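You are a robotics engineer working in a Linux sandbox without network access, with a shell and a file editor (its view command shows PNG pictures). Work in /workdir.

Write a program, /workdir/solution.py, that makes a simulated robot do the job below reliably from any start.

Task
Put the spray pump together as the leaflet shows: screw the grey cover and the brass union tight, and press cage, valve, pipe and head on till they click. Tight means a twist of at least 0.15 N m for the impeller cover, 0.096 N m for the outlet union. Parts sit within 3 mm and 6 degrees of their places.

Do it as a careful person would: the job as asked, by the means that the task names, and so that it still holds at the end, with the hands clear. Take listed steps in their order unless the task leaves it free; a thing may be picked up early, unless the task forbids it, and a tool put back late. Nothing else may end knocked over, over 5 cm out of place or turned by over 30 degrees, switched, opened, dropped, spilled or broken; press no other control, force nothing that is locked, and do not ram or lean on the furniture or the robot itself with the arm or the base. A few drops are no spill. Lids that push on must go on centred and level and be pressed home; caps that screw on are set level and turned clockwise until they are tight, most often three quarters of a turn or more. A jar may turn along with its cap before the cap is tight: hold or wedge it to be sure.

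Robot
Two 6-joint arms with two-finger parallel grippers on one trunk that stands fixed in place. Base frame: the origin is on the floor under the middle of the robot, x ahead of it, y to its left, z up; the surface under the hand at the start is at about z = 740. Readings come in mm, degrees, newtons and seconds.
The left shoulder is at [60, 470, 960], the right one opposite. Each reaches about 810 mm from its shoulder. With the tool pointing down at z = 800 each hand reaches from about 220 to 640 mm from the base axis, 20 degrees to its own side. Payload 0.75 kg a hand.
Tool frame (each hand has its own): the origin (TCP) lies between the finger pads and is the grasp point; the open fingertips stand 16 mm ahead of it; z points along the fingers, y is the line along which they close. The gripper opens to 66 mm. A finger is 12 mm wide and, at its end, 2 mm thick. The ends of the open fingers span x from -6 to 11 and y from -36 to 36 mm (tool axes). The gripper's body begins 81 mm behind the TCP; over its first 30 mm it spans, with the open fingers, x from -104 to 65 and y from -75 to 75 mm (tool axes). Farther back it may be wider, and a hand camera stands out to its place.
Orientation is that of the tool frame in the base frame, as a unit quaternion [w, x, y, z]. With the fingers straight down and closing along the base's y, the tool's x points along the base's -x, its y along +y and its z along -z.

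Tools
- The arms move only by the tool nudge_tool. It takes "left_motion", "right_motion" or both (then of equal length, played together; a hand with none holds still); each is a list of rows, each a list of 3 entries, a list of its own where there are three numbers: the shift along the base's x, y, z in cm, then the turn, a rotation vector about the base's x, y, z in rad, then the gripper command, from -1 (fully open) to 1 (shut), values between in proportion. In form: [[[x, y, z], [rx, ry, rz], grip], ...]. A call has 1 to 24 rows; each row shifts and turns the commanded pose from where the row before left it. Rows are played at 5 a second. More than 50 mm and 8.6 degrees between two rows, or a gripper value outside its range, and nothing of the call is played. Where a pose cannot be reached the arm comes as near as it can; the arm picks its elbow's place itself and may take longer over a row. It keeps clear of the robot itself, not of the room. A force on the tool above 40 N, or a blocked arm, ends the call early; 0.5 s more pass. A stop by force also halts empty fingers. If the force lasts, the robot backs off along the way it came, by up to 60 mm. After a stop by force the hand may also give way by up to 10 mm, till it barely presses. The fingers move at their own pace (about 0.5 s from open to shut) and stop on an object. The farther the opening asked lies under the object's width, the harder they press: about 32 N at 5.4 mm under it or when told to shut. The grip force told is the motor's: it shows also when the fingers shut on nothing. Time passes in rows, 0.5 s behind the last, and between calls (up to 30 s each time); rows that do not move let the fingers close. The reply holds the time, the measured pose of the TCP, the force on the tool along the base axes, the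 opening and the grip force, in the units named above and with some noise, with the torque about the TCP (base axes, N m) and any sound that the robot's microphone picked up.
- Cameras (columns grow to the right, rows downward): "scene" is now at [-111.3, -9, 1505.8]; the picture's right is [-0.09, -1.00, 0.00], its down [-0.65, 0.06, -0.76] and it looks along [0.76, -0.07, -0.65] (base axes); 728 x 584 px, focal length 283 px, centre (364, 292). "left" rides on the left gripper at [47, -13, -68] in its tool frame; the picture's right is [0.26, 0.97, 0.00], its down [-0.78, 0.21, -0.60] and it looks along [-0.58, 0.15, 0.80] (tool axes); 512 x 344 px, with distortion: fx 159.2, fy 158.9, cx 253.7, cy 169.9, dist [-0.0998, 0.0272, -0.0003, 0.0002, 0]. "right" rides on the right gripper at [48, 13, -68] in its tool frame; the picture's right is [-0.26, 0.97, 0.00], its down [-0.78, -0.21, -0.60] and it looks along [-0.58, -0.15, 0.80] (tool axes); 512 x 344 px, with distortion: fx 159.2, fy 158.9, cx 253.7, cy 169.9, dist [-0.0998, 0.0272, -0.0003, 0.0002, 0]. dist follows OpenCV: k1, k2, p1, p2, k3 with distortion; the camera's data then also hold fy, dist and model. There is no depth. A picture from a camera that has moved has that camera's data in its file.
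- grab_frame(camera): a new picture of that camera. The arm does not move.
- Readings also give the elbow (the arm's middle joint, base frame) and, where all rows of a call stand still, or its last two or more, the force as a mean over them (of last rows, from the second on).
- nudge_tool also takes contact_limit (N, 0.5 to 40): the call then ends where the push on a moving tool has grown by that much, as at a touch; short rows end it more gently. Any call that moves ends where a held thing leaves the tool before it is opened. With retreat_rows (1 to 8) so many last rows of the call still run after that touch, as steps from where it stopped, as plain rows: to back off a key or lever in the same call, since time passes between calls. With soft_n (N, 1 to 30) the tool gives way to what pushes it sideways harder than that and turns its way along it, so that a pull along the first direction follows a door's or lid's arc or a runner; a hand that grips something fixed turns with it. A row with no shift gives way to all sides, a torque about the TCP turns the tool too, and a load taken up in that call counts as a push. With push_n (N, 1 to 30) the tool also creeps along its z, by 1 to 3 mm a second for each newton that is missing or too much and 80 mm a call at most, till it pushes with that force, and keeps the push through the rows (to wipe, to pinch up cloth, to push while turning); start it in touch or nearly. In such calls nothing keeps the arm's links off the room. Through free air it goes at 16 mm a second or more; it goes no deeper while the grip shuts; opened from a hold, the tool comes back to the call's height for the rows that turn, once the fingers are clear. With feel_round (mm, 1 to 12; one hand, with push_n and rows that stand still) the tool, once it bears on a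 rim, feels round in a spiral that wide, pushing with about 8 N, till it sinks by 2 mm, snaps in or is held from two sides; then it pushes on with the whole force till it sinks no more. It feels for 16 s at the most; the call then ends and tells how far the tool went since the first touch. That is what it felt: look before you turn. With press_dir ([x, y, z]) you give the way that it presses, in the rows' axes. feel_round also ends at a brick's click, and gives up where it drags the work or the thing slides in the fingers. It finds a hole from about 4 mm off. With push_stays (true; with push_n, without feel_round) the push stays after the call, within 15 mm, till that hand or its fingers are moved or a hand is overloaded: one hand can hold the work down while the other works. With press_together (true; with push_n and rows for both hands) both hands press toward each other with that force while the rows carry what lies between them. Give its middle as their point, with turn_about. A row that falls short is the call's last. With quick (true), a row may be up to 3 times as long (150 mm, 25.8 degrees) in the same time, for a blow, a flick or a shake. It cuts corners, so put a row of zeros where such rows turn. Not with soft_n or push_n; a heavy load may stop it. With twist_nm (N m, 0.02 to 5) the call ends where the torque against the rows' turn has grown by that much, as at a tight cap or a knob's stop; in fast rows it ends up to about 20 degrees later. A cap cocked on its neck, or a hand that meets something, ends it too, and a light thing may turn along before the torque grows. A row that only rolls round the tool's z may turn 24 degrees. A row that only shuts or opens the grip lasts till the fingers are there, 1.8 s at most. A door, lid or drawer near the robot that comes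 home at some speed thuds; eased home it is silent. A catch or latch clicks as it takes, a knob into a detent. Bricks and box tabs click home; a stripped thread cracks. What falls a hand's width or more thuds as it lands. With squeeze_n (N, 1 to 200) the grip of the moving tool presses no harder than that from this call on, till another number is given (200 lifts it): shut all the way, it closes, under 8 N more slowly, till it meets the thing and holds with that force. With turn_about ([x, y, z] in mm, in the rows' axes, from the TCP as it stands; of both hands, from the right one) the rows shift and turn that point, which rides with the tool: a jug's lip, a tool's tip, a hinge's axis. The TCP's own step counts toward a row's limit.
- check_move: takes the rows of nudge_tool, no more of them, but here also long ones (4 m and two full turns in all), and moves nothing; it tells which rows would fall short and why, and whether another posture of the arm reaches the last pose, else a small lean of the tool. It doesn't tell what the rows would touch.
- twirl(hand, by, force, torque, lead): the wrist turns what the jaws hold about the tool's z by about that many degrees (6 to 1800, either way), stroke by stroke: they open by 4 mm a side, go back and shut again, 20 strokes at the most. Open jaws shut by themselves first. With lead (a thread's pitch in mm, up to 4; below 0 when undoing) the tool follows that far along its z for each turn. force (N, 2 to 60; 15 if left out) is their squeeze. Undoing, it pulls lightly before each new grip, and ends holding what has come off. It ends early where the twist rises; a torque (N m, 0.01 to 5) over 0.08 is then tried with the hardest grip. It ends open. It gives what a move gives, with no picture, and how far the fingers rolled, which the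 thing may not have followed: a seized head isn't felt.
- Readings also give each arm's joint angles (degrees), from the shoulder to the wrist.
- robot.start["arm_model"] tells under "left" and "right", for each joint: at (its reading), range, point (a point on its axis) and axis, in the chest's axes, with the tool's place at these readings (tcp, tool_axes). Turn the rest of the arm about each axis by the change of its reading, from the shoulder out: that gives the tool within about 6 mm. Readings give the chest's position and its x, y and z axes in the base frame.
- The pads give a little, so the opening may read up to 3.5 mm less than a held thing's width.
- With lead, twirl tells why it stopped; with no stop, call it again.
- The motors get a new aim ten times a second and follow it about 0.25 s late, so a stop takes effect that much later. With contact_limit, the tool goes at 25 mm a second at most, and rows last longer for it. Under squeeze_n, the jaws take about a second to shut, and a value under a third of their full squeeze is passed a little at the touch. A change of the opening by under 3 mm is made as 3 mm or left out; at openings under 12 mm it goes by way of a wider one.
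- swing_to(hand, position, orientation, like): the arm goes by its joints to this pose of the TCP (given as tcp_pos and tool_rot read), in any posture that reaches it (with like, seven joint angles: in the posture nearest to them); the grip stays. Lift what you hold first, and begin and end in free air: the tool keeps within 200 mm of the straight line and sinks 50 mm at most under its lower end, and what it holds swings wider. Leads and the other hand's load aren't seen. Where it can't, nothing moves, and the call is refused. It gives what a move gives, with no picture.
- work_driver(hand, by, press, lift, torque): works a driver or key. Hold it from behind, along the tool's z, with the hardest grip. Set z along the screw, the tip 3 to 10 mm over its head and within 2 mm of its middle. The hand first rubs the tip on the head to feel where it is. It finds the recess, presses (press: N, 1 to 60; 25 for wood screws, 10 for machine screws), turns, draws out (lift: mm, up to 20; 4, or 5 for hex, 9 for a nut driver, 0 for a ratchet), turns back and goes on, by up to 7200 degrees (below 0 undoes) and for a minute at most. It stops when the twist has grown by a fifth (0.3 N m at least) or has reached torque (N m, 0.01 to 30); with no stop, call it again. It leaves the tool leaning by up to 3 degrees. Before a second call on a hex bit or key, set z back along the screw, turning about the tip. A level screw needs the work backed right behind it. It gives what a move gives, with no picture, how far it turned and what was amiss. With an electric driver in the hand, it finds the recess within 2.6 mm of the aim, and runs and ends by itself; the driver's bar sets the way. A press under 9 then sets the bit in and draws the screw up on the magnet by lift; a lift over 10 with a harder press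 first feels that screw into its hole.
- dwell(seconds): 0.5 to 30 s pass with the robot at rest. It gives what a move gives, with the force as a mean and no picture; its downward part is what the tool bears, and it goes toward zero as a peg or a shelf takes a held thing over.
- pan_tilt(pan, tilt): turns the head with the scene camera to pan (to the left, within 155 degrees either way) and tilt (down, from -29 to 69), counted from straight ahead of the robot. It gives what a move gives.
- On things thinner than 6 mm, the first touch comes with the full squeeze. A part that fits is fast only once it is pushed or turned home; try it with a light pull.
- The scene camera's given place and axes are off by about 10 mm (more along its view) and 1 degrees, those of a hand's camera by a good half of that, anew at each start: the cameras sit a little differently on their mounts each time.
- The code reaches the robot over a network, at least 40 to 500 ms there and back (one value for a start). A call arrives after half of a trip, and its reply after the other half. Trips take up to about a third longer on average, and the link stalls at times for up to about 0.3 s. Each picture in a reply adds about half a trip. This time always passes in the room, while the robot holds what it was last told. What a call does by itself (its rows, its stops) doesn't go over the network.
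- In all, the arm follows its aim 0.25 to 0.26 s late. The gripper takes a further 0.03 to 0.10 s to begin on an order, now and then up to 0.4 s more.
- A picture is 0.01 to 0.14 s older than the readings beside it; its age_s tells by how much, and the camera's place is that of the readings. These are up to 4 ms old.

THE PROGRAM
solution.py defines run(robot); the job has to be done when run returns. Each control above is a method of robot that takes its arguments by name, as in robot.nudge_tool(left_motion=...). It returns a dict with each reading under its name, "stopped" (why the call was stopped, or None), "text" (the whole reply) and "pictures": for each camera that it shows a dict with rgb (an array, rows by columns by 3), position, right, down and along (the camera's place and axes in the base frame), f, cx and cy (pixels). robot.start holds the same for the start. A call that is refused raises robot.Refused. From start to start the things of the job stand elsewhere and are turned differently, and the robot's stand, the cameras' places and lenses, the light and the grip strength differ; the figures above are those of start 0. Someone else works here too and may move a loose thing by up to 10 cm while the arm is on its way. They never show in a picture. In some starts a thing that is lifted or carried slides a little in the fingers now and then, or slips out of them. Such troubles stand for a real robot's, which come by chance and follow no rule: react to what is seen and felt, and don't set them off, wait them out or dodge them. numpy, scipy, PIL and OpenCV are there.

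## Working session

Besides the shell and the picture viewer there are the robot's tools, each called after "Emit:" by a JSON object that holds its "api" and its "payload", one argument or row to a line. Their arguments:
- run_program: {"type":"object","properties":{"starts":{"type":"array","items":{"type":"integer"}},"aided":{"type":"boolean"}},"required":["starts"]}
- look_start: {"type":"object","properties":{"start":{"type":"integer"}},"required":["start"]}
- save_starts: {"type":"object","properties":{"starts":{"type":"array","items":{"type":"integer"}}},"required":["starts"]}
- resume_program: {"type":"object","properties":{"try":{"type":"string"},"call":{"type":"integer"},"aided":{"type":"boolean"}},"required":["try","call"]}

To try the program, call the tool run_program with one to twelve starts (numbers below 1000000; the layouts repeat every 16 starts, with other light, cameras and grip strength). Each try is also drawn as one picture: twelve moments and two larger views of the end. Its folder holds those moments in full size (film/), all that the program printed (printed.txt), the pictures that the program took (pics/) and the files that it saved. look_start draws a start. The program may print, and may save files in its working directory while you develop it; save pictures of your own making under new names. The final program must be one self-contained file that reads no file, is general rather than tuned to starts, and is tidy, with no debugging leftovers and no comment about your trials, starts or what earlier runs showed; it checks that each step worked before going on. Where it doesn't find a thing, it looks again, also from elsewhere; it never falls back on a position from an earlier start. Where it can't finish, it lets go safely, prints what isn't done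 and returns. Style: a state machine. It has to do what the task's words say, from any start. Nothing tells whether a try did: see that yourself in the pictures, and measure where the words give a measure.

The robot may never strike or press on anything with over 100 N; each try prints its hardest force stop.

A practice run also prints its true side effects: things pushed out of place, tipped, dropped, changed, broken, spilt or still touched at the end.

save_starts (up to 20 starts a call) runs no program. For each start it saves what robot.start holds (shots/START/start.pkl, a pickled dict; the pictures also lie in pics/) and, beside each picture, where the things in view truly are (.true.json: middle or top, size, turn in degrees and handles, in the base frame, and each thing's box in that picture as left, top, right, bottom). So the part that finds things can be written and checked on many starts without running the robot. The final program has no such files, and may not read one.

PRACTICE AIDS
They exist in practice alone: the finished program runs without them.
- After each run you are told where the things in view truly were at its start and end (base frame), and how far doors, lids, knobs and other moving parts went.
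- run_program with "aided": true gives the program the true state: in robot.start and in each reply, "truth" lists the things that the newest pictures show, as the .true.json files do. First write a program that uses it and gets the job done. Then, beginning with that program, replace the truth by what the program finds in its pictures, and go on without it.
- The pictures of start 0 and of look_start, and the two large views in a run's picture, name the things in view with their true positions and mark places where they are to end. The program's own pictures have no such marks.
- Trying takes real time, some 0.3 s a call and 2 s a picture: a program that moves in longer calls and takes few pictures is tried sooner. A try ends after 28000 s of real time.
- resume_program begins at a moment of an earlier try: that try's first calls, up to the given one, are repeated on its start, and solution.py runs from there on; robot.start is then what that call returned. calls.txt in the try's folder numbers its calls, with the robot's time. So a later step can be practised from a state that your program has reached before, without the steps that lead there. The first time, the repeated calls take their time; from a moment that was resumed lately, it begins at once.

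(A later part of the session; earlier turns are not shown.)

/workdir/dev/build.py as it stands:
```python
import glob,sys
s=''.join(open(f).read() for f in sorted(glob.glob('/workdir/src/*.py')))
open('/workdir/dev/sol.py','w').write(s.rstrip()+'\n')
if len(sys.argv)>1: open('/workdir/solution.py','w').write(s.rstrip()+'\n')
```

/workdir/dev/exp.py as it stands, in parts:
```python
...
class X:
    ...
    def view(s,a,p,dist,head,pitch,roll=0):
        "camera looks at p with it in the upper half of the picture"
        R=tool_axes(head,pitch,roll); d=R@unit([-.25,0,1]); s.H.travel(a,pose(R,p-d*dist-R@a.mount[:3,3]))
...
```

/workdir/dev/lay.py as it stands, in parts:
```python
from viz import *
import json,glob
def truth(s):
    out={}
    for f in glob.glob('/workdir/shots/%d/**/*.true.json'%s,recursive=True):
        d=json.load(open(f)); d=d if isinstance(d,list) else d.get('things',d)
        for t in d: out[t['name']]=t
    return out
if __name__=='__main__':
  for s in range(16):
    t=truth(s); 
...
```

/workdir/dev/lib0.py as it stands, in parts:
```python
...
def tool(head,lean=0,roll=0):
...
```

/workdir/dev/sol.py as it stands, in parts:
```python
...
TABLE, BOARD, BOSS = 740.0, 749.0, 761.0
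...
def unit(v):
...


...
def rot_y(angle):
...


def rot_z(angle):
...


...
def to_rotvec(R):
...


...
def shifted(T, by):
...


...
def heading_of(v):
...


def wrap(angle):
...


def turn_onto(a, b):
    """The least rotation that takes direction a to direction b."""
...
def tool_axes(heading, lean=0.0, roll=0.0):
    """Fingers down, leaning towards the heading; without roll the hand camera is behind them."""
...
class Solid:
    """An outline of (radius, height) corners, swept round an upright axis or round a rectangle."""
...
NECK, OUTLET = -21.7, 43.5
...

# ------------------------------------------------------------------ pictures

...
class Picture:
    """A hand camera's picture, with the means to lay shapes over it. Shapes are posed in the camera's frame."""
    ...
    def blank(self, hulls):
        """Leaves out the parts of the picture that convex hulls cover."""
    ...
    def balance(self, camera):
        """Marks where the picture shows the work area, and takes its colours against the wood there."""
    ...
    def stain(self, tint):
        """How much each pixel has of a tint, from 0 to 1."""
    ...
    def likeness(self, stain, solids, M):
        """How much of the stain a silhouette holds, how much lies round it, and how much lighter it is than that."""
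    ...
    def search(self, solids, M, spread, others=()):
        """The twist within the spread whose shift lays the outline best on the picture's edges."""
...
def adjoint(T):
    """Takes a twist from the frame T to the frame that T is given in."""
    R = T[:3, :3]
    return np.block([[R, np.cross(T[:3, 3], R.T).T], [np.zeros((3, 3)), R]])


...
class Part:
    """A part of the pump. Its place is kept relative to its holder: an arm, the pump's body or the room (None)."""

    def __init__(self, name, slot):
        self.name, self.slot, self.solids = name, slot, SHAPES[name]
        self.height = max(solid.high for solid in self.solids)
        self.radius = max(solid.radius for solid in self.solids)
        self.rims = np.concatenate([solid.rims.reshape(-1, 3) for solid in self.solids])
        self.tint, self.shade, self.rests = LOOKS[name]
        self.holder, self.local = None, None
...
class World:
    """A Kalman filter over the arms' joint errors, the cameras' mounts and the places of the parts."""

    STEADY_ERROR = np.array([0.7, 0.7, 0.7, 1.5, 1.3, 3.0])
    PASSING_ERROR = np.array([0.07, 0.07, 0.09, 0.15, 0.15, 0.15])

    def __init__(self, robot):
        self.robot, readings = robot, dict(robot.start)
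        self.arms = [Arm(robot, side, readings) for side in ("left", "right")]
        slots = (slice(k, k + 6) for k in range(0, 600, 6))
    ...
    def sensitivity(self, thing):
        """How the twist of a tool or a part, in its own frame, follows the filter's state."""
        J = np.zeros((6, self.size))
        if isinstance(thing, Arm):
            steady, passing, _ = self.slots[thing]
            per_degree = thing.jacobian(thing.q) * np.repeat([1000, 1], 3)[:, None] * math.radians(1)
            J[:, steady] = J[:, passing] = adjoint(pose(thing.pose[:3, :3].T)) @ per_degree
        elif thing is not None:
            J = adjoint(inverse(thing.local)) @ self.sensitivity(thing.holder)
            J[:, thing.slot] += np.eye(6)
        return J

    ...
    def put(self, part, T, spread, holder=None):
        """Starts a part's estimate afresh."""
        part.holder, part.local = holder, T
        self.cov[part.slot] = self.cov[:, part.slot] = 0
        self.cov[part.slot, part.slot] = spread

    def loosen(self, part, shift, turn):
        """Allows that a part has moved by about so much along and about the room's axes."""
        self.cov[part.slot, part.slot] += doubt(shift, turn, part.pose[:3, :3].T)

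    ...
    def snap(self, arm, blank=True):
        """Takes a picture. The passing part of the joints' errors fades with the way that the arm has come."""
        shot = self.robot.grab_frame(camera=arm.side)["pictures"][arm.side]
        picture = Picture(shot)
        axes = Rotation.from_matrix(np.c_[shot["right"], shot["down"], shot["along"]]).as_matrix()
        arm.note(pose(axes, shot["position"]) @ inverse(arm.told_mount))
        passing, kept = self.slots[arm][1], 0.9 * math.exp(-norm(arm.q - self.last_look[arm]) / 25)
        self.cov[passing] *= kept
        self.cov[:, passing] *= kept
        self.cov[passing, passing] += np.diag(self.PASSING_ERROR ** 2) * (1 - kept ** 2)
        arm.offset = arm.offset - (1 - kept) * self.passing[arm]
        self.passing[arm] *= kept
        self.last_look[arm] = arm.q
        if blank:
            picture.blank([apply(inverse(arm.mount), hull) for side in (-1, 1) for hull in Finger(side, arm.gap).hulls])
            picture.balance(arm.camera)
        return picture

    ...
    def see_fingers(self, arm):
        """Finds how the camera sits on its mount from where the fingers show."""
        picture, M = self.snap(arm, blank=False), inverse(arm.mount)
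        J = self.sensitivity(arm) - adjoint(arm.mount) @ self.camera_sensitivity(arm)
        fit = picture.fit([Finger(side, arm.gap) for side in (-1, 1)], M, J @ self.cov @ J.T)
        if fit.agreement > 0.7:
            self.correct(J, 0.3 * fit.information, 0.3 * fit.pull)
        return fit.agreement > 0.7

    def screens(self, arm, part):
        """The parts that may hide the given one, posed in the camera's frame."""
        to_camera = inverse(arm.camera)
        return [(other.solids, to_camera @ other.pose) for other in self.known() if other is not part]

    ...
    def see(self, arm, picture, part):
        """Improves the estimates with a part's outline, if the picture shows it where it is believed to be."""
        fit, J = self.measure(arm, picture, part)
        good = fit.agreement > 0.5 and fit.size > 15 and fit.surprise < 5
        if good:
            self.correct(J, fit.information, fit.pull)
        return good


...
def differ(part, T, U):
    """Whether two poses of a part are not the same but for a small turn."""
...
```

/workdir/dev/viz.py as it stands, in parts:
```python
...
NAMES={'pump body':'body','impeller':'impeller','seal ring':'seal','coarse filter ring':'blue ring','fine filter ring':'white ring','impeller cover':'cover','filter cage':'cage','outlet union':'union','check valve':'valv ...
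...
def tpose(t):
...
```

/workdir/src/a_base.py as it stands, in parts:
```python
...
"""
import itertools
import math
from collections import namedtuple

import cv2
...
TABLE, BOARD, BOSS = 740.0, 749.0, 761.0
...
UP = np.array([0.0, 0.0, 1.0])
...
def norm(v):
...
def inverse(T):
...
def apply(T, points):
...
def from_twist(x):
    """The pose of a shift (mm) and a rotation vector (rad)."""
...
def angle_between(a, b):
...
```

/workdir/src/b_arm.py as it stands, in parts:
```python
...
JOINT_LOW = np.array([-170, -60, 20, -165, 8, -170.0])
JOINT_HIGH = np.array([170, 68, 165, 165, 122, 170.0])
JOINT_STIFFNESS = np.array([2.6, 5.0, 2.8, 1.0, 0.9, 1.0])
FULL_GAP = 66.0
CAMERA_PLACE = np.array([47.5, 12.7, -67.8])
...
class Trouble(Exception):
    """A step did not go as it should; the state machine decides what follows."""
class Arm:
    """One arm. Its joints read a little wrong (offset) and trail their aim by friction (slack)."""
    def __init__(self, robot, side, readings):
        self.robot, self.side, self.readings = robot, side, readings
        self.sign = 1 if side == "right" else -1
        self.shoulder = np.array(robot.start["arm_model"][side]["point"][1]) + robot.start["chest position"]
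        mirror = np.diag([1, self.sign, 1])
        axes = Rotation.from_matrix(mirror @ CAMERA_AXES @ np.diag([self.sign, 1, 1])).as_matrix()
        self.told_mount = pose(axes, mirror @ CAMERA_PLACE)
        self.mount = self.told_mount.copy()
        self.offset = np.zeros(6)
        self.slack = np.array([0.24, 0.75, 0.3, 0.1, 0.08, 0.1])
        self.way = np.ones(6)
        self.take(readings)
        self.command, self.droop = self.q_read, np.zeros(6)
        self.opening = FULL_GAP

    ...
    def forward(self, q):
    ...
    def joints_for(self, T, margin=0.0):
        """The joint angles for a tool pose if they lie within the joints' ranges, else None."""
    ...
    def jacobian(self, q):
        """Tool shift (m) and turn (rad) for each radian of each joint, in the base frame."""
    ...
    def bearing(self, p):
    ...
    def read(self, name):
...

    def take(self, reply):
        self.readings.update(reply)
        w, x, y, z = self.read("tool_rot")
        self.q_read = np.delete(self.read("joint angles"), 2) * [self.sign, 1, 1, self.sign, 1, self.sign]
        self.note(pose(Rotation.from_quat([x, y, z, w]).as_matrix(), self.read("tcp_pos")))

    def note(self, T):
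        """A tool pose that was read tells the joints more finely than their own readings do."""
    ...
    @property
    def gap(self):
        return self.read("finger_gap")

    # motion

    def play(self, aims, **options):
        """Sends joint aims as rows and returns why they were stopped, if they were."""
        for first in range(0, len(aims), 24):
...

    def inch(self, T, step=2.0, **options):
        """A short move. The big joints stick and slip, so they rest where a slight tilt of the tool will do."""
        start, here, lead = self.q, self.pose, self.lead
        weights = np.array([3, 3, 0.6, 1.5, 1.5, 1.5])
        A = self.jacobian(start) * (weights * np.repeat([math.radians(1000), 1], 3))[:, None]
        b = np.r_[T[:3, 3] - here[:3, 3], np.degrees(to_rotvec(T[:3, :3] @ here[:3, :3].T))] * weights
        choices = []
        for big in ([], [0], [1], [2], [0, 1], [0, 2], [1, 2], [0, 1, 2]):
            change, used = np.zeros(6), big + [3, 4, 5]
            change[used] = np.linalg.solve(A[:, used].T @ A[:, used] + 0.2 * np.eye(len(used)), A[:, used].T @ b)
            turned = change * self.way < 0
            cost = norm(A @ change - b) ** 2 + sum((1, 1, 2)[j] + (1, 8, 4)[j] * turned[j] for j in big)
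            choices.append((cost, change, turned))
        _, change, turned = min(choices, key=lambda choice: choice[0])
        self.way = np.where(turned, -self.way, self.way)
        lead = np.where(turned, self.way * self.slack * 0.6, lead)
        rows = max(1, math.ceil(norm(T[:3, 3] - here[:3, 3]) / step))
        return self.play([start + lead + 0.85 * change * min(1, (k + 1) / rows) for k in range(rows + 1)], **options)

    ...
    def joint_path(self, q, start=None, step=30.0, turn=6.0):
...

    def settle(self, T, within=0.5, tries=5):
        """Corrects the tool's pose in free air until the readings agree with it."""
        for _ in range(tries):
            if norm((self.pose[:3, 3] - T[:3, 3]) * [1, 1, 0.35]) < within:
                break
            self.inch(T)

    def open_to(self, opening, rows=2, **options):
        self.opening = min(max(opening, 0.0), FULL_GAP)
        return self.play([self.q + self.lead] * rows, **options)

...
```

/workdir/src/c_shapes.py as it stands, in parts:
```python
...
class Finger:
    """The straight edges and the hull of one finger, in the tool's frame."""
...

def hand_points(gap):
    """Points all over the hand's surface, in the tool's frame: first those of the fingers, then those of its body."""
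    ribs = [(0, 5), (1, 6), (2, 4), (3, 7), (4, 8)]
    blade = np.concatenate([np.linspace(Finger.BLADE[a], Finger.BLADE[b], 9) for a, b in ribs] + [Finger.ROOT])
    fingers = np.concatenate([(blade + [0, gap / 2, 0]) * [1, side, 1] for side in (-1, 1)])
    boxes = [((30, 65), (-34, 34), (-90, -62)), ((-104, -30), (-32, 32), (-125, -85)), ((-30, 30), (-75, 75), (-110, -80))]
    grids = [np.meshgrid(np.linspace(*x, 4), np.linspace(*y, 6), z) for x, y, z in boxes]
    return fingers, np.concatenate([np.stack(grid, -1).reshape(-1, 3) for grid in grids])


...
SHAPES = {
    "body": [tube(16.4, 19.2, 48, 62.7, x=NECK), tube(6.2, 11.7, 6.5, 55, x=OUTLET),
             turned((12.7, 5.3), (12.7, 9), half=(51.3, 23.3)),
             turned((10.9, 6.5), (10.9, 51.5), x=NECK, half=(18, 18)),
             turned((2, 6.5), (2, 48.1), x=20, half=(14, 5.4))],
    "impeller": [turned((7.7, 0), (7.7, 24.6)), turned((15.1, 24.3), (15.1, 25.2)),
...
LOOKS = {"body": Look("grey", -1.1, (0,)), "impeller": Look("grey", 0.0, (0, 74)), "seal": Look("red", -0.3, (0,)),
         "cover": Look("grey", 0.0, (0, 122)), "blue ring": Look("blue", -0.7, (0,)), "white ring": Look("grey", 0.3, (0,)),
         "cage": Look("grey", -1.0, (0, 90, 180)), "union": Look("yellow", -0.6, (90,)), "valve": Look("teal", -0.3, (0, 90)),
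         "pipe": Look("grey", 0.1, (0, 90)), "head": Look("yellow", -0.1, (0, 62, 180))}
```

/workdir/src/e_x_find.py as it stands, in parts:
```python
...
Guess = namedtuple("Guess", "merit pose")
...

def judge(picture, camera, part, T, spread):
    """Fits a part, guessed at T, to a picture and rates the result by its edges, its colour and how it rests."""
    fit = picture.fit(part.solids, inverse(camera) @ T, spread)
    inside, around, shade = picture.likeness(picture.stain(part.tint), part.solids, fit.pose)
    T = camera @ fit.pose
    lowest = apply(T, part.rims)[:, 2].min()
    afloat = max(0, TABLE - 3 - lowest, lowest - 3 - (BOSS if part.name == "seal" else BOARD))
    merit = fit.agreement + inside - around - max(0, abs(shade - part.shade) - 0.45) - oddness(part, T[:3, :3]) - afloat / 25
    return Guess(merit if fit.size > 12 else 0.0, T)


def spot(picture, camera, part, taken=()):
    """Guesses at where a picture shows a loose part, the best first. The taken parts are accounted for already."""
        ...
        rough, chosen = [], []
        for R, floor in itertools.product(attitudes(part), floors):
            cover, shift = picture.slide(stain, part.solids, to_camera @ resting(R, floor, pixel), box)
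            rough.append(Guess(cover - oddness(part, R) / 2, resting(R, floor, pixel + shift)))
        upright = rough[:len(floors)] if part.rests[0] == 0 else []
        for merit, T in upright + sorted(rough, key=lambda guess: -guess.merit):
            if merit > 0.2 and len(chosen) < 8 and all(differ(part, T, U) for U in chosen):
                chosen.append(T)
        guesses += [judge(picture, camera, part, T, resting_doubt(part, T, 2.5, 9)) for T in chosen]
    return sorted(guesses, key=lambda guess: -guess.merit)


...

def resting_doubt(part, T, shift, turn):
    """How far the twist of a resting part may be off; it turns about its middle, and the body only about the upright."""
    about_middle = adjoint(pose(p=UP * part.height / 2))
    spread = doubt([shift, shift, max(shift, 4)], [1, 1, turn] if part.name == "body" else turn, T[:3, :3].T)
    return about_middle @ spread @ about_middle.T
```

```bash
cd /workdir; cp -r src /workdir/dev/src_old_1
python3 - <<'E'
import re
def sub(f,a,b,n=1):
    s=open(f).read(); assert s.count(a)>=1,(f,a); open(f,'w').write(s.replace(a,b) if n==0 else s.replace(a,b,n))
f='/workdir/src/b_arm.py'
sub(f,"self.slack = np.array([0.24, 0.75, 0.3, 0.1, 0.08, 0.1])\n        self.way = np.ones(6)\n        self.take(readings)",
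      "self.way, self.clicked = np.ones(6), False\n        self.update(readings)")
sub(f,"FULL_GAP = 66.0","JOINT_SLACK = np.array([0.25, 0.6, 0.4, 0.15, 0.12, 0.2])\nFULL_GAP = 66.0")
sub(f,"self.slack","JOINT_SLACK",0)
sub(f,"self.take(","self.update(",0)
sub(f,"""    def take(self, reply):
        self.readings.update(reply)
""","""    def listen(self, reply):
        self.clicked |= re.search(r"heard:.*(snap|click)", reply["text"]) is not None

    def update(self, reply):
        self.readings.update(reply)
        self.listen(reply)
""")
sub(f,"""    def gap(self):
        return self.read("finger_gap")
""","""    def gap(self):
        return self.read("finger_gap")

    @property
    def push(self):
        return self.read("wrist_force")[2]
""")
sub(f,"def inch(self, T, step=2.0, **options):","def inch(self, T, upright=0.6):")
sub(f,"weights = np.array([3, 3, 0.6, 1.5, 1.5, 1.5])","weights = np.array([3, 3, upright, 1.5, 1.5, 1.5])")
sub(f,"""        lead = np.where(turned, self.way * JOINT_SLACK * 0.6, lead)
        rows = max(1, math.ceil(norm(T[:3, 3] - here[:3, 3]) / step))
        return self.play([start + lead + 0.85 * change * min(1, (k + 1) / rows) for k in range(rows + 1)], **options)
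""","""        backlash = np.minimum(np.abs(change[3:]), 0.2)
        lead = np.where(turned, np.r_[self.way[:3] * JOINT_SLACK[:3] * 0.7, lead[3:] + self.way[3:] * backlash], lead)
        rows = max(1, math.ceil(norm(T[:3, 3] - here[:3, 3]) / 2))
        return self.play([start + lead + 0.85 * change * min(1, (k + 1) / rows) for k in range(rows + 1)])
""")
s=open(f).read(); i=s.index("    def settle("); j=s.index("    def open_to("); open(f,'w').write(s[:i]+s[j:])
sub('/workdir/src/a_base.py',"import math\n","import math\nimport re\n")
f='/workdir/src/c_shapes.py'
sub(f,"""    blade = np.concatenate([np.linspace(Finger.BLADE[a], Finger.BLADE[b], 9) for a, b in ribs] + [Finger.ROOT])
""","""    along = np.linspace(0, 1, 10)[:, None] ** 1.5
    blade = np.concatenate([Finger.BLADE[a] * (1 - along) + Finger.BLADE[b] * along for a, b in ribs] + [Finger.ROOT])
""")
sub(f,"def hand_points(gap):","@functools.lru_cache(maxsize=64)\ndef hand_points(gap):")
sub('/workdir/src/a_base.py',"import itertools\n","import functools\nimport itertools\n")
E
cat > src/e_world.py <<'E'


# ------------------------------------------------------------------ what is where

def adjoint(T):
    """Takes a twist from the frame T to the frame that T is given in."""
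    R = T[:3, :3]
    return np.block([[R, np.cross(T[:3, 3], R.T).T], [np.zeros((3, 3)), R]])


def doubt(shift, turn, axes=np.eye(3), about=(0, 0, 0)):
    """The covariance of a twist, from spreads in mm and degrees along and about axes through a point."""
    to_own = adjoint(pose(axes, about))
    return to_own @ np.diag(np.r_[np.broadcast_to(shift, 3), np.radians(np.broadcast_to(turn, 3))] ** 2) @ to_own.T


class Part:
    """A part of the pump. Its place is kept relative to its holder: an arm, the pump's body or the room (None)."""

    def __init__(self, name, slot):
        self.name, self.slot, self.solids = name, slot, SHAPES[name]
        self.height = max(solid.high for solid in self.solids)
        self.rims = np.concatenate([solid.rims.reshape(-1, 3) for solid in self.solids])
        self.tint, self.shade, self.rests = LOOKS[name]
        self.holder, self.local = None, None
        self.found, self.guesses = False, []

    @property
    def pose(self):
        return self.local if self.holder is None else self.holder.pose @ self.local

    @property
    def axis(self):
        return self.pose[:3, 2]

    def point(self, height, x=0.0):
        return apply(self.pose, [x, 0, height])

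    @property
    def middle(self):
        return self.point(self.height / 2)

    @property
    def tilt(self):
        return angle_between(self.axis, UP)

    def distance(self, points, T):
        """How far points lie from the part when it is at pose T."""
        own = apply(inverse(T), points)
        return min(solid.distance(own).min() for solid in self.solids)

    def doubt(self, shift, turn, T):
        """The spread of the part at pose T along the room's axes and about its middle. The body stays level."""
        if self.name == "body":
            turn = np.minimum(turn, [0.5, 0.5, 180])
        return doubt(shift, turn, T[:3, :3].T, UP * self.height / 2)


class World:
    """A Kalman filter over the arms' joint errors, the cameras' mounts and the places of the parts."""

    STEADY_ERROR = np.array([0.7, 0.7, 0.7, 1.5, 1.3, 3.0])
    PASSING_ERROR = np.array([0.07, 0.07, 0.09, 0.15, 0.15, 0.15])

    def __init__(self, robot):
        self.robot, readings = robot, dict(robot.start)
        self.arms = [Arm(robot, side, readings) for side in ("left", "right")]
        slots = (slice(k, k + 6) for k in itertools.count(0, 6))
        self.slots = {arm: (next(slots), next(slots), next(slots)) for arm in self.arms}
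        self.parts = {name: Part(name, next(slots)) for name in SHAPES}
        self.body, self.size = self.parts["body"], next(slots).start
        self.cov = np.zeros((self.size, self.size))
        self.passing = {arm: np.zeros(6) for arm in self.arms}
        self.last_look = {arm: arm.q for arm in self.arms}
        for steady, passing, mount in self.slots.values():
            self.cov[steady, steady] = np.diag(self.STEADY_ERROR ** 2)
            self.cov[passing, passing] = np.diag(self.PASSING_ERROR ** 2)
            self.cov[mount, mount] = doubt([4, 4, 10], 0.45)

    def known(self):
        """The parts that have a place, be it only the one where they were last."""
        return [part for part in self.parts.values() if part.local is not None]

    def missing(self):
        return [part for part in self.parts.values() if not part.found]

    def held(self, arm):
        return next((part for part in self.known() if part.holder is arm), None)

    # the filter

    def sensitivity(self, thing):
        """How the twist of a tool or a part, in its own frame, follows the filter's state."""
        J = np.zeros((6, self.size))
        if isinstance(thing, Arm):
            steady, passing, _ = self.slots[thing]
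            per_degree = thing.jacobian(thing.q) * np.repeat([1000, 1], 3)[:, None] * math.radians(1)
            J[:, steady] = J[:, passing] = adjoint(pose(thing.pose[:3, :3].T)) @ per_degree
        elif thing is not None:
            J = adjoint(inverse(thing.local)) @ self.sensitivity(thing.holder)
            J[:, thing.slot] += np.eye(6)
        return J

    def as_seen(self, arm, thing):
        """A tool's or a part's pose in the camera's frame, and how its twist there follows the filter's state."""
        camera = adjoint(inverse(arm.mount)) @ self.sensitivity(arm)
        camera[:, self.slots[arm][2]] += np.eye(6)
        M = inverse(arm.camera) @ thing.pose
        return M, self.sensitivity(thing) - adjoint(inverse(M)) @ camera

    def correct(self, J, information, pull):
        gain = self.cov @ J.T @ np.linalg.inv(np.eye(len(J)) + information @ J @ self.cov @ J.T)
        change = gain @ pull
        self.cov -= gain @ information @ J @ self.cov
        self.cov = (self.cov + self.cov.T) / 2
        for arm, (steady, passing, mount) in self.slots.items():
            arm.offset = arm.offset + change[steady] + change[passing]
            self.passing[arm] += change[passing]
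            arm.mount = arm.mount @ from_twist(change[mount])
        for part in self.known():
            part.local = part.local @ from_twist(change[part.slot])

    def assume(self, part, point, direction, value, spread):
        """Takes in that a point of a part (or, for None, its axis) has about this value along a direction of its holder."""
        own = direction @ part.local[:3, :3]
        J = np.zeros((1, self.size))
        J[0, part.slot] = np.r_[0, 0, 0, np.cross(UP, own)] if point is None else np.r_[own, np.cross(point, own)]
        now = direction @ (part.local[:3, 2] if point is None else apply(part.local, point))
        self.correct(J, np.eye(1) / spread ** 2, np.array([value - now]) / spread ** 2)

    def put(self, part, T, spread, holder=None):
        """Starts a part's estimate afresh."""
        part.holder, part.local = holder, T if holder is None else inverse(holder.pose) @ T
        part.found, part.guesses = True, []
        self.cov[part.slot] = self.cov[:, part.slot] = 0
        self.cov[part.slot, part.slot] = spread

    def loosen(self, part, shift, turn):
        """Allows that a part has moved by about so much along and about the room's axes."""
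        self.cov[part.slot, part.slot] += part.doubt(shift, turn, part.pose)

    def hand_over(self, part, holder):
        local = part.pose if holder is None else inverse(holder.pose) @ part.pose
        F = np.eye(self.size)
        F[part.slot] = self.sensitivity(part) - adjoint(inverse(local)) @ self.sensitivity(holder)
        self.cov = F @ self.cov @ F.T
        part.holder, part.local = holder, local

    def forget(self, part):
        self.hand_over(part, None)
        part.found, part.guesses = False, []

    def rest(self, part):
        """Takes in that a loose part rests on the table or a board, and that it stands level if it nearly does."""
        is_body = part is self.body
        if part.tilt < 8:
            for direction in np.eye(3)[:2]:
                self.assume(part, None, direction, 0, math.radians(0.2 if is_body else 2))
        lowest = np.zeros(3) if part.tilt < 8 else part.rims[(part.rims @ part.local[2, :3]).argmin()]
        floor, spread = (TABLE, 0.3) if is_body else (BOSS, 10) if part.name == "seal" else (TABLE + 5, 5)
        self.assume(part, lowest, UP, floor, spread)

    # pictures

    def snap(self, arm, blank=True):
        """Takes a picture. The passing part of the joints' errors fades with the way that the arm has come."""
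        reply = self.robot.grab_frame(camera=arm.side)
        shot = reply["pictures"][arm.side]
        picture = Picture(shot)
        axes = Rotation.from_matrix(np.c_[shot["right"], shot["down"], shot["along"]]).as_matrix()
        arm.note(pose(axes, shot["position"]) @ inverse(arm.told_mount))
        arm.listen(reply)
        passing, kept = self.slots[arm][1], 0.9 * math.exp(-norm(arm.q - self.last_look[arm]) / 25)
        self.cov[passing] *= kept
        self.cov[:, passing] *= kept
        self.cov[passing, passing] += np.diag(self.PASSING_ERROR ** 2) * (1 - kept ** 2)
        arm.offset = arm.offset - (1 - kept) * self.passing[arm]
        self.passing[arm] *= kept
        self.last_look[arm] = arm.q
        if blank:
            picture.blank([apply(inverse(arm.mount), hull) for side in (-1, 1) for hull in Finger(side, arm.gap).hulls])
            picture.balance(arm.camera)
        return picture

    def see_fingers(self, arm):
        """Finds how the camera sits on its mount from where the fingers show."""
        picture = self.snap(arm, blank=False)
        M, J = self.as_seen(arm, arm)
        fit = picture.fit([Finger(side, arm.gap) for side in (-1, 1)], M, J @ self.cov @ J.T)
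        if fit.agreement > 0.7:
            self.correct(J, 0.3 * fit.information, 0.3 * fit.pull)
        return fit.agreement > 0.7

    def screens(self, arm, part):
        """The parts that may hide the given one, posed in the camera's frame."""
        to_camera = inverse(arm.camera)
        return [(other.solids, to_camera @ other.pose) for other in self.known() if other.found and other is not part]

    def rating(self, picture, part, fit):
        """How well a fit shows the part: above 0.65 if its edges agree, or half agree and its colour is there."""
        if fit.size < 12 or fit.agreement < 0.33:
            return 0.0
        return fit.agreement + max(0.1, 0.5 * picture.likeness(picture.stain(part.tint), part.solids, fit.pose)[0])

    def see(self, arm, picture, part):
        """Improves the estimates with a part's outline, if the picture shows it where it is believed to be."""
        M, J = self.as_seen(arm, part)
        fit = picture.fit(part.solids, M, J @ self.cov @ J.T, self.screens(arm, part))
        good = fit.surprise < 5 and self.rating(picture, part, fit) > 0.65
        if good:
            self.correct(J, fit.information, fit.pull)
        return good

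    def adopt(self, arm, picture, part, T, holder=None):
        """Starts a part's estimate from a pose at which a picture shows it."""
        self.put(part, T, part.doubt(20 if holder is None else 3, 6, T), holder)
        M, J = self.as_seen(arm, part)
        fit = picture.fit(part.solids, M, part.doubt(2, 3, T), self.screens(arm, part), np.zeros(6))
        self.correct(J, fit.information, fit.pull)
        if holder is None:
            self.rest(part)

    def refind(self, arm, picture, part, poses, shift, turn):
        """Tries poses for a part that is not quite where it was believed, and keeps the best if it fits."""
        to_camera, screens = inverse(arm.camera), self.screens(arm, part)
        fits = [picture.fit(part.solids, to_camera @ T, part.doubt(shift, turn, T), screens) for T in poses]
        best = max(fits, key=lambda fit: self.rating(picture, part, fit) - 0.02 * fit.surprise)
        good = self.rating(picture, part, best) > 0.8
        if good:
            self.adopt(arm, picture, part, arm.camera @ best.pose, part.holder)
        return good

    def hunt(self, arm, picture, seen):
        """Looks for the missing parts. A guess counts once a second picture bears it out."""
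        borne_out, seen = [], list(seen)
        for part in self.missing():
            for first in part.guesses:
                second = judge(picture, arm.camera, part, first.pose, 4, 4)
                if min(first.merit, second.merit) > 0.8 and first.merit + second.merit > 2.1:
                    borne_out.append((first.merit + second.merit, part, second.pose))
        for _, part, T in sorted(borne_out, key=lambda entry: -entry[0]):
            core = apply(T, part.rims).mean(0, keepdims=True)
            if not part.found and all(norm(other.middle - core) > 14 and other.distance(core, other.pose) > 2 for other in seen):
                self.adopt(arm, picture, part, T)
                seen.append(part)
        for part in self.missing():
            fresh = spot(picture, arm.camera, part, seen)
            part.guesses = [guess for guess in fresh[:8] + part.guesses[:4] if guess.merit > 0.8]
E
python3 - <<'E'
def sub(f,a,b,n=1):
    s=open(f).read(); assert s.count(a)>=1,(f,a); open(f,'w').write(s.replace(a,b) if n==0 else s.replace(a,b,n))
f='/workdir/src/e_x_find.py'
sub(f,"def judge(picture, camera, part, T, spread):","def judge(picture, camera, part, T, shift, turn):")
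sub(f,"    fit = picture.fit(part.solids, inverse(camera) @ T, spread)\n","""    if part.name != "body" and angle_between(T[:3, 2], UP) < 5:
        turn = 2
    fit = picture.fit(part.solids, inverse(camera) @ T, part.doubt([shift, shift, max(shift, 4)], turn, T))
    if fit.size < 12:
        return Guess(0.0, T)
""")
sub(f,"Guess(merit if fit.size > 12 else 0.0, T)","Guess(merit, T)")
sub(f,"judge(picture, camera, part, T, resting_doubt(part, T, 2.5, 9))","judge(picture, camera, part, T, 2.5, 9)")
s=open(f).read(); open(f,'w').write(s[:s.index("\n\ndef resting_doubt")])
E
tail -8 src/e_x_find.py
```

```text
        guesses += [judge(picture, camera, part, T, 2.5, 9) for T in chosen]
    return sorted(guesses, key=lambda guess: -guess.merit)


def differ(part, T, U):
    """Whether two poses of a part are not the same but for a small turn."""
    axis, half = 0 if part.name == "body" else 2, UP * part.height / 2
    return angle_between(T[:3, axis], U[:3, axis]) > 17 or norm(apply(T, half) - apply(U, half)) > 12
```

```bash
cd /workdir; python3 - <<'E'
def sub(f,a,b,n=1):
    s=open(f).read(); assert s.count(a)>=1,(f,a); open(f,'w').write(s.replace(a,b) if n==0 else s.replace(a,b,n))
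f='/workdir/src/e_world.py'
sub(f,"judge(picture, arm.camera, part, first.pose, 4, 4)","judge(picture, arm.camera, part, first.pose, 5, 4)")
sub(f,"part, second.pose))\n        for _, part, T in sorted(borne_out, key=lambda entry: -entry[0]):\n","part, inverse(arm.camera) @ second.pose))\n        for _, part, M in sorted(borne_out, key=lambda entry: -entry[0]):\n            T = arm.camera @ M\n")
E
cat > src/f_plan.py <<'E'


# ------------------------------------------------------------------ the pump as the leaflet shows it

# Where a part is taken, and its width there. Soft parts are held at set openings, tried in turn, and not by force.
Grip = namedtuple("Grip", "height width openings x", defaults=[(0,), 0.0])
GRIPS = {"body": [Grip(58.5, 38.4, x=NECK)],
         "impeller": [Grip(43, 8.4), Grip(10, 15.4)],
         "seal": [Grip(1.0, 51, (50.0, 49.6, 50.3, 49.2))],
         "cover": [Grip(28, 16.8)],
         "blue ring": [Grip(8.5, 41.4, (40.3, 39.3, 38))],
         "white ring": [Grip(7.5, 42, (40.8, 39.8, 38.5))],
         "cage": [Grip(22, 49.6)],
         "union": [Grip(16, 24.6)],
         "valve": [Grip(20, 20.4)],
         "pipe": [Grip(44, 17)],
         "head": [Grip(25.5, 37.8), Grip(8, 15.6)]}

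# The steps in their order. A part goes on the body's axis at x, led by the part that it is "on". Its foot enters its
# seat at one height, stops by itself at the next and is home at the last. Fingertips can press on its shoulder.
Seat = namedtuple("Seat", "x on entry stop home fixing shoulder")
Shoulder = namedtuple("Shoulder", "height opening")
SEATS = {"impeller": Seat(NECK, "body", 38.5, 16, 16, None, Shoulder(31, 15)),
         "seal": Seat(NECK, "body", 62.7, 52.2, 52.2, None, Shoulder(3, 44)),
         "cover": Seat(NECK, "body", 62.7, 60, 55.5, "screw", None),
         "blue ring": Seat(NECK, "cover", 95, 68, 68, None, Shoulder(13, 27)),
         "white ring": Seat(NECK, "cover", 95, 81.5, 81.5, None, Shoulder(11.3, 27)),
         "cage": Seat(NECK, "cover", 93, 69, 68, "click", Shoulder(31, 20)),
         "union": Seat(OUTLET, "body", 55, 53, 47, "screw", None),
         "valve": Seat(OUTLET, "union", 81, 78, 69, "click", Shoulder(28.4, 13)),
         "pipe": Seat(OUTLET, "valve", 109, 98, 97, "click", Shoulder(56, 12)),
         "head": Seat(OUTLET, "pipe", 165, 163, 153, "click", Shoulder(30, 16))}

# Where the fingertips go to turn a part, its width there, its turn till it is home, and the twist (N m) to end with,
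# which leaves a margin for the wrist's own friction.
Thread = namedtuple("Thread", "height width turn twist")
THREADS = {"cover": Thread(3.5, 52.2, 725, 0.42), "union": Thread(13.5, 24.6, 1075, 0.3)}

# For setting a part down to take it anew: the tilt at which it is let go and the one at which it then rests.
LANDINGS = {"impeller": [(74, 74)], "seal": [(0, 0), (45, 0)], "cover": [(0, 0), (45, 0)], "blue ring": [(0, 0), (45, 0)],
            "white ring": [(0, 0), (45, 0)], "cage": [(0, 0), (25, 0), (90, 90)], "union": [(90, 90)], "valve": [(90, 90)],
            "pipe": [(90, 90)], "head": [(0, 0), (65, 62), (84, 62)]}

# Where both arms reach the pump well: the place of the body's neck, and the body's heading.
BENCH, BENCH_HEADING = np.array([285.0, 22.0, TABLE]), -90


# ------------------------------------------------------------------ planning

PAD = np.array([3.0, 0.0, 12.0])
SIGHT = unit([-0.3, 0.0, 1.0])
RELEASE = 9.0
TOOL_TURNS = [(slant, tool_axes(spin, slant)) for slant in range(-170, 190, 10) for spin in range(0, 360, 15)]

# A way to take a part: the slant is the tool's angle to the part's axis. A landing is where it is to be set down first.
Hold = namedtuple("Hold", "cost arm grip slant tool landing", defaults=[None])
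Setting = namedtuple("Setting", "cost tool")
NO_SETTING = Setting(math.inf, None)


def cheapest(options):
    return sorted(options, key=lambda option: option[0])


class Planner:
    """Chooses poses and ways that the arms can reach without touching anything."""

    def __init__(self, world):
        self.world = world

    def obstacles(self, arm, *but):
        return [part for part in self.world.known() if part.holder is not arm and part not in but]

    def room(self, points, parts, floor=TABLE):
        """The least distance of points from the table, the wall, the robot's base plate and the given parts."""
        least = min((points[:, 2] - floor).min(), (points[:, 1] + 590).min(),
                    np.maximum(points[:, 0] - 200, points[:, 2] - 840).min())
        for part in parts:
            if np.linalg.norm(points - part.middle, axis=1).min() < part.height / 2 + (95 if part.name == "body" else 50):
                least = min(least, part.distance(points, part.pose))
        return min(least, Solid.HALO - 1)

    def hand_room(self, T, gap, parts, floor=TABLE):
        """The room that the fingers and, with a wider margin, the hand's body have at a pose."""
        fingers, body = hand_points(round(min(gap, FULL_GAP)))
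        return min(self.room(apply(T, fingers), parts, floor), self.room(apply(T, body), parts, floor) - 6)

    def strain(self, arm, T):
        """How ill a tool pose suits the arm: infinite beyond its reach, and high where the leaflet may stand."""
        q = arm.joints_for(T, margin=3)
        if q is None:
            return math.inf
        near_limit = np.maximum(0, 15 - np.minimum(q - JOINT_LOW, JOINT_HIGH - q)).sum()
        too_far = (apply(T, hand_points(FULL_GAP)[1]) @ [1, 0, -0.36]).max() + 0.36 * TABLE - 680
        return (max(0, 70 - q[2]) ** 2 / 100 + near_limit / 3 + abs(q[3]) / 60 + abs(q[5]) / 120 + max(0, 30 - q[4]) / 4
                + max(0, too_far) / 2)

    def way(self, arm, T):
        """Joint angles along a way to a pose, over whatever stands between."""
        goal, load, parts = arm.joints_for(T, margin=-2), self.world.held(arm), self.obstacles(arm)
        if goal is None:
            raise Trouble("a pose is out of reach")
        points = np.vstack([*hand_points(round(max(arm.gap, arm.opening))), *([apply(load.local, load.rims)] if load else [])])

        def room_at(q):
            return self.room(apply(arm.forward(q), points), parts, TABLE + 25)

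        def raised(q, by):
            above = arm.joints_for(shifted(arm.forward(q), by * UP))
            return q - [0, by / 9, 0, 0, 0, 0] if above is None else above

        at_ends, ways = [room_at(arm.q), room_at(goal)], []
        for first, last in ((0, 0), (40, 0), (0, 40), (40, 40), (90, 40), (40, 90), (90, 90), (150, 150), (220, 220)):
            corners = [arm.q, raised(arm.q, first), raised(goal, last), goal]
            path = [q for a, b in zip(corners, corners[1:]) if norm(b - a) > 0.01 for q in arm.joint_path(b, a)] or [goal]
            wanted = np.minimum(20, np.minimum(at_ends[0] - 1 + 4 * np.arange(len(path)), at_ends[1] - 1 + 4 * np.arange(len(path))[::-1]))
            ways.append(((wanted - [room_at(q) for q in path]).max(), path))
            if ways[-1][0] <= 0:
                break
        return cheapest(ways)[0][1]

    def views(self, arm, target, distance, count, slope=0):
        """Tool poses, with their costs, from which the hand camera has a point in clear sight from sides that differ."""
        found, chosen = [], []
        for turn, lean, roll in itertools.product((-40, 0, 40), (-15, 0, 15, 30, 45), (-70, 0, 70)):
            R = tool_axes(arm.bearing(target) + turn, lean, roll)
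            T = pose(R, target - R @ (SIGHT * distance + arm.mount[:3, 3]))
            cost = self.strain(arm, T) + abs(angle_between(R @ SIGHT, -UP) - slope) / 15
            if cost < math.inf and self.hand_room(T, FULL_GAP, self.obstacles(arm), TABLE + 25) > 12:
                found.append(Setting(cost, T))
        for _ in range(min(count, len(found))):
            chosen.append(min(found, key=lambda view: view.cost + sum(
                max(0, 40 - angle_between(view.tool[:3, :3] @ SIGHT, other.tool[:3, :3] @ SIGHT)) / 5 for other in chosen)))
        return chosen

    def holds(self, arm, part, at, failed=()):
        """The best way to take a part that is at a pose, for each grip and slant. Ways that failed are shunned."""
        tilt, others, best = angle_between(at[:3, 2], UP), self.obstacles(arm, part), {}
        frame = at[:3, :3] if part.name == "body" else turn_onto(UP, at[:3, 2]) @ rot_z(heading_of(at[:3, 2]) if tilt > 5 else 0)
        floor = min(apply(at, part.rims)[:, 2].min(), BOARD)
        for grip, (index, (slant, R)) in itertools.product(GRIPS[part.name], enumerate(TOOL_TURNS)):
            R, key = frame @ R, (grip, index if part.name == "body" else slant)
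            if abs(R[2, 1]) > 0.35 or R[2, 2] > -0.45:
                continue
            T = pose(R, apply(at, [grip.x, 0, grip.height]) - R @ PAD)
            fingers = hand_points(round(grip.width) + 2)[0]
            sunk = max(0, floor + 1 - apply(T, fingers)[:, 2].min())
            T = shifted(T, sunk * UP)
            before = shifted(T, 22 * unit(UP - R[:, 2]))
            cost = max(self.strain(arm, T), self.strain(arm, shifted(T, 35 * UP))) + 12 * abs(R[2, 1]) + sunk
            cost += sum(8 * math.exp(-np.degrees(norm(to_rotvec(R @ U[:3, :3].T))) / 40) for U in failed)
            if part.name == "body":
                cost += 6 * abs(R[:, 0] @ at[:3, 0]) + abs(slant) / 10
            if sunk > 5 or cost >= best.get(key, NO_SETTING).cost or part.distance(apply(T, fingers), at) < 0:
                continue
            room = min(self.hand_room(U, grip.width + 16, others, floor - 8) for U in (T, before))
            cost += max(0, 8 - room) + 3 * max(0, -room)
            if room > -4 and self.hand_room(T, grip.width, [], floor) > 0 and cost < best.get(key, NO_SETTING).cost:
                best[key] = Hold(cost, arm, grip, slant, T)
        return list(best.values())

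    def setting(self, arm, part, local, width, at):
        """The best tool pose that brings a part, held at local, to a pose; a round part may be spun about its axis."""
        options, best, others = [], NO_SETTING, self.obstacles(arm, part)
        for spin in (0,) if part.name == "body" else range(0, 360, 10):
            T = at @ pose(rot_z(spin)) @ inverse(local)
            if T[2, 2] < -0.2:
                options.append(Setting(max(self.strain(arm, T), self.strain(arm, shifted(T, 45 * UP))), T))
        for cost, T in cheapest(options):
            if cost >= best.cost:
                break
            room = self.hand_room(T, width + RELEASE, others, TABLE - 1)
            if room > 0 and cost + max(0, 4 - room) < best.cost:
                best = Setting(cost + max(0, 4 - room), T)
        return best

    def seating(self, arm, part, local, width):
        """The best tool pose for letting a part go at its seat. One that is not fixed may drop the last bit."""
        seat, best = SEATS[part.name], NO_SETTING
        for drop in (0,) if seat.fixing else (1, 4, 7, 11, 15):
            height = (seat.stop if seat.fixing == "screw" else seat.home) + drop
            if drop / 2 < best.cost and height < seat.entry - 1:
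                cost, T = self.setting(arm, part, local, width, pose(p=self.world.body.point(height, seat.x)))
                best = min(best, Setting(cost + drop / 2, T), key=lambda setting: setting.cost)
        return best

    def spare_spot(self, arm, part):
        """A free place on the table that an arm reaches well."""
        others = self.obstacles(arm, part)
        spots = [np.array([x, -arm.sign * y, TABLE]) for x in (330, 360, 390) for y in range(150, 400, 30)]
        return min(spots, key=lambda spot: norm(spot[:2] - [380, -arm.sign * 220]) + sum(
            3 * max(0, (150 if other.name == "body" else 100) - norm((other.middle - spot)[:2])) for other in others))

    def landings(self, arm, part):
        """Poses at which a part may be set down, each with the cost of going on from there."""
        if part.name == "body":
            turns = [(off, rot_z(BENCH_HEADING + off)) for off in range(-180, 180, 10)]
            return [Setting(abs(off) / 4 + 15 * (abs(off) > 20), pose(R, BENCH - R[:, 0] * NECK)) for off, R in turns]
        spot, found = self.spare_spot(arm, part), []

        def lying(tilt, heading):
            R = rot_z(heading) @ rot_y(tilt)
            return pose(R, spot - R[:, 2] * [1, 1, 0] * part.height / 2 - UP * (part.rims @ R[2]).min())

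        for tilt, rest in LANDINGS[part.name]:
            for heading in range(0, 360, 30) if tilt else (0,):
                onward = [hold.cost + self.slant_cost(hold) for hold in self.holds(arm, part, lying(rest, heading))]
                found.append(Setting(12 + min(onward, default=math.inf) + abs(tilt - rest) / 5, lying(tilt, heading)))
        return found

    @staticmethod
    def slant_cost(hold):
        """A slanted tool presses less well, and with its camera on the lower side it also sees less well."""
        return math.inf if abs(hold.slant) > 70 or hold.grip.height < 12 < hold.grip.width < 20 else max(hold.slant / 4, -hold.slant / 6)

    def choose(self, part, failed):
        """How to take a part: so that it can go to its seat, or else so that it can be set down more handily."""
        holds = cheapest(hold for arm in self.world.arms for hold in self.holds(arm, part, part.pose, failed))
        best = Hold(math.inf, None, None, None, None)
        for hold in [] if part.name == "body" else cheapest(hold._replace(cost=hold.cost + self.slant_cost(hold)) for hold in holds):
            if hold.cost < best.cost:
                cost = hold.cost + self.seating(hold.arm, part, inverse(hold.tool) @ part.pose, hold.grip.width).cost
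                best = cheapest([best, hold._replace(cost=cost)])[0]
        for arm in self.world.arms:
            own = [hold for hold in holds if hold.arm is arm]
            for onward, at in cheapest(self.landings(arm, part)) if own and own[0].cost + 14 < best.cost else ():
                for hold in itertools.takewhile(lambda hold: hold.cost + onward < best.cost, own):
                    cost = hold.cost + onward + self.setting(arm, part, inverse(hold.tool) @ part.pose, hold.grip.width, at).cost
                    best = cheapest([best, hold._replace(cost=cost, landing=at)])[0]
        if best.arm is None:
            raise Trouble("there is no way to take it")
        return best

    def from_above(self, arm, part, point, gap):
        """The best turn of a tool that points straight down with its fingertips at a point."""
        options = [pose(tool_axes(heading), point + TIPS * UP) for heading in range(0, 360, 15)]
        others = self.obstacles(arm, part)
        return min(options, key=lambda T: self.strain(arm, T) + max(0, 8 - self.hand_room(T, gap, others)))[:3, :3]
E
sed -i 's/^FULL_GAP = 66.0/FULL_GAP, TIPS = 66.0, 16.6/' src/b_arm.py
python3 dev/build.py
cat > dev/dry.py <<'E'
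from lay import *
import pickle,time
class Fake:
    def __init__(s,k): s.start=pickle.load(open('/workdir/shots/%d/start.pkl'%k,'rb'))
def world(k):
    W=World(Fake(k)); 
    for n,t in truth(k).items():
        if n in NAMES: W.put(W.parts[NAMES[n]],tpose(t),np.eye(6))
    return W
if __name__=='__main__':
  for k in eval(sys.argv[1]):
    W=world(k); P=Planner(W); out=[]; t0=time.time()
    for n in ['body',*SEATS]:
        p=W.parts[n]; s=n[:4]
        for it in range(3):
            try: h=P.choose(p,[])
            except Trouble: s+=' NOWAY'; break
            s+=' %s%d/%.0f'%(h.arm.side[0].upper(),h.slant,h.cost)
            if h.landing is None: break
            tilt=angle_between(h.landing[:3,2],UP); p.local=h.landing
            if n=='body':
                off=wrap(heading_of(h.landing[:3,0])+90); s+='>%d'%off
                if abs(off)<=20.1: break
            else:
                s+='>t%.0f,h%.0f'%(tilt,heading_of(h.landing[:3,2]))
                rest=dict(LANDINGS[n])[round(tilt)]; R=rot_z(heading_of(h.landing[:3,2]))@rot_y(rest); p.local=pose(R,[*h.landing[:2,3],740-(p.rims@R[2]).min()])
        if n!='body': W.put(p,W.body.pose@pose(p=[SEATS[n].x,0,SEATS[n].home]),np.eye(6),W.body)
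        out.append(s)
    print(k,'%.0fs'%(time.time()-t0),' | '.join(out),flush=True)
E
cd dev; (python3 dry.py "range(0,8)" > /tmp/a.txt 2>&1 & python3 dry.py "range(8,16)" > /tmp/b.txt 2>&1; wait); cat /tmp/a.txt /tmp/b.txt
```

```text
0 2s body R-20/10>0 | impe L20/11 | seal L0/4 | cove L0/0 | blue L-30/12 | whit L20/6 | cage L10/4 | unio R-60/20 | valv R100/23>t90,h120 R-40/10 | pipe R20/5 | head R0/2
1 3s body R-60/13>0 | impe L10/9 | seal L0/4 | cove L0/0 | blue L50/28 | whit L-30/9 | cage L20/5 | unio R-120/23>t90,h-60 R-40/10 | valv R-70/17 | pipe R20/5 | head R0/0
2 2s body R-20/5>0 | impe R-50/16 | seal L0/4 | cove L0/0 | blue L20/6 | whit L0/1 | cage L10/3 | unio R-40/11 | valv R-40/14 | pipe R10/5 | head R0/2
3 2s body L-60/21>0 | impe L0/6 | seal L0/4 | cove L0/0 | blue L-40/13 | whit L10/4 | cage L10/3 | unio R110/24>t90,h120 R-40/10 | valv R-70/15 | pipe R20/5 | head R0/0
4 2s body L-60/18>0 | impe L10/6 | seal L0/4 | cove L0/0 | blue L-30/9 | whit L10/5 | cage L20/6 | unio R100/22>t90,h120 R-40/10 | valv R-40/10 | pipe R20/5 | head R10/4
5 2s body R-20/19>0 | impe L20/10 | seal L0/4 | cove L0/0 | blue L20/6 | whit L10/3 | cage L10/4 | unio R80/52>t90,h-30 R-40/10 | valv R-70/20 | pipe R10/4 | head R0/0
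6 3s body R-20/9>0 | impe L0/6 | seal L0/4 | cove L0/0 | blue L-30/9 | whit L-30/9 | cage L10/3 | unio R-50/24 | valv R-40/11 | pipe R20/5 | head R-130/37>t84,h120 R-10/4
7 2s body R-20/11>0 | impe L10/7 | seal L0/4 | cove L0/0 | blue L-40/17 | whit L20/7 | cage L10/5 | unio R-50/15 | valv R-60/14 | pipe R20/5 | head R0/1
8 2s body L-60/17>0 | impe L0/6 | seal L0/4 | cove L0/0 | blue L-30/13 | whit L-30/9 | cage L20/5 | unio R90/21>t90,h120 R-40/10 | valv R-40/10 | pipe R20/5 | head R0/0
9 1s body R-20/10>0 | impe L10/6 | seal L0/4 | cove L0/0 | blue L-40/14 | whit L10/5 | cage L20/5 | unio R-40/10 | valv R-40/15 | pipe R20/5 | head R0/0
10 2s body L-60/16>0 | impe L10/8 | seal L0/4 | cove L0/0 | blue L-30/9 | whit L20/6 | cage L10/3 | unio R90/22>t90,h-30 R-40/10 | valv R-40/11 | pipe R20/5 | head R0/1
11 2s body L-60/23>-20 | impe L20/11 | seal L0/4 | cove L0/0 | blue L-40/17 | whit L-30/9 | cage L0/2 | unio R-40/24 | valv R-70/19 | pipe R10/5 | head R0/0
12 1s body R-20/11>0 | impe L20/10 | seal L0/4 | cove L0/0 | blue L-30/9 | whit L-30/9 | cage L0/1 | unio R-50/12 | valv R-40/10 | pipe R20/5 | head R0/0
13 2s body R-20/20>-20 | impe L20/10 | seal L10/7 | cove L0/0 | blue L-40/18 | whit L-40/14 | cage L10/4 | unio R90/22>t90,h-30 R-40/10 | valv R60/17 | pipe R10/3 | head R10/4
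14 2s body R-20/38>20 | impe L20/10 | seal L0/4 | cove L0/0 | blue L-40/16 | whit L20/6 | cage L20/5 | unio R-60/19 | valv R90/21>t90,h120 R-40/10 | pipe R10/4 | head R10/3
15 2s body R-60/13>0 | impe L20/10 | seal L0/4 | cove L0/0 | blue L-30/9 | whit L10/3 | cage L10/3 | unio R-130/27>t90,h120 R-40/10 | valv R-70/18 | pipe R10/5 | head R0/0
```

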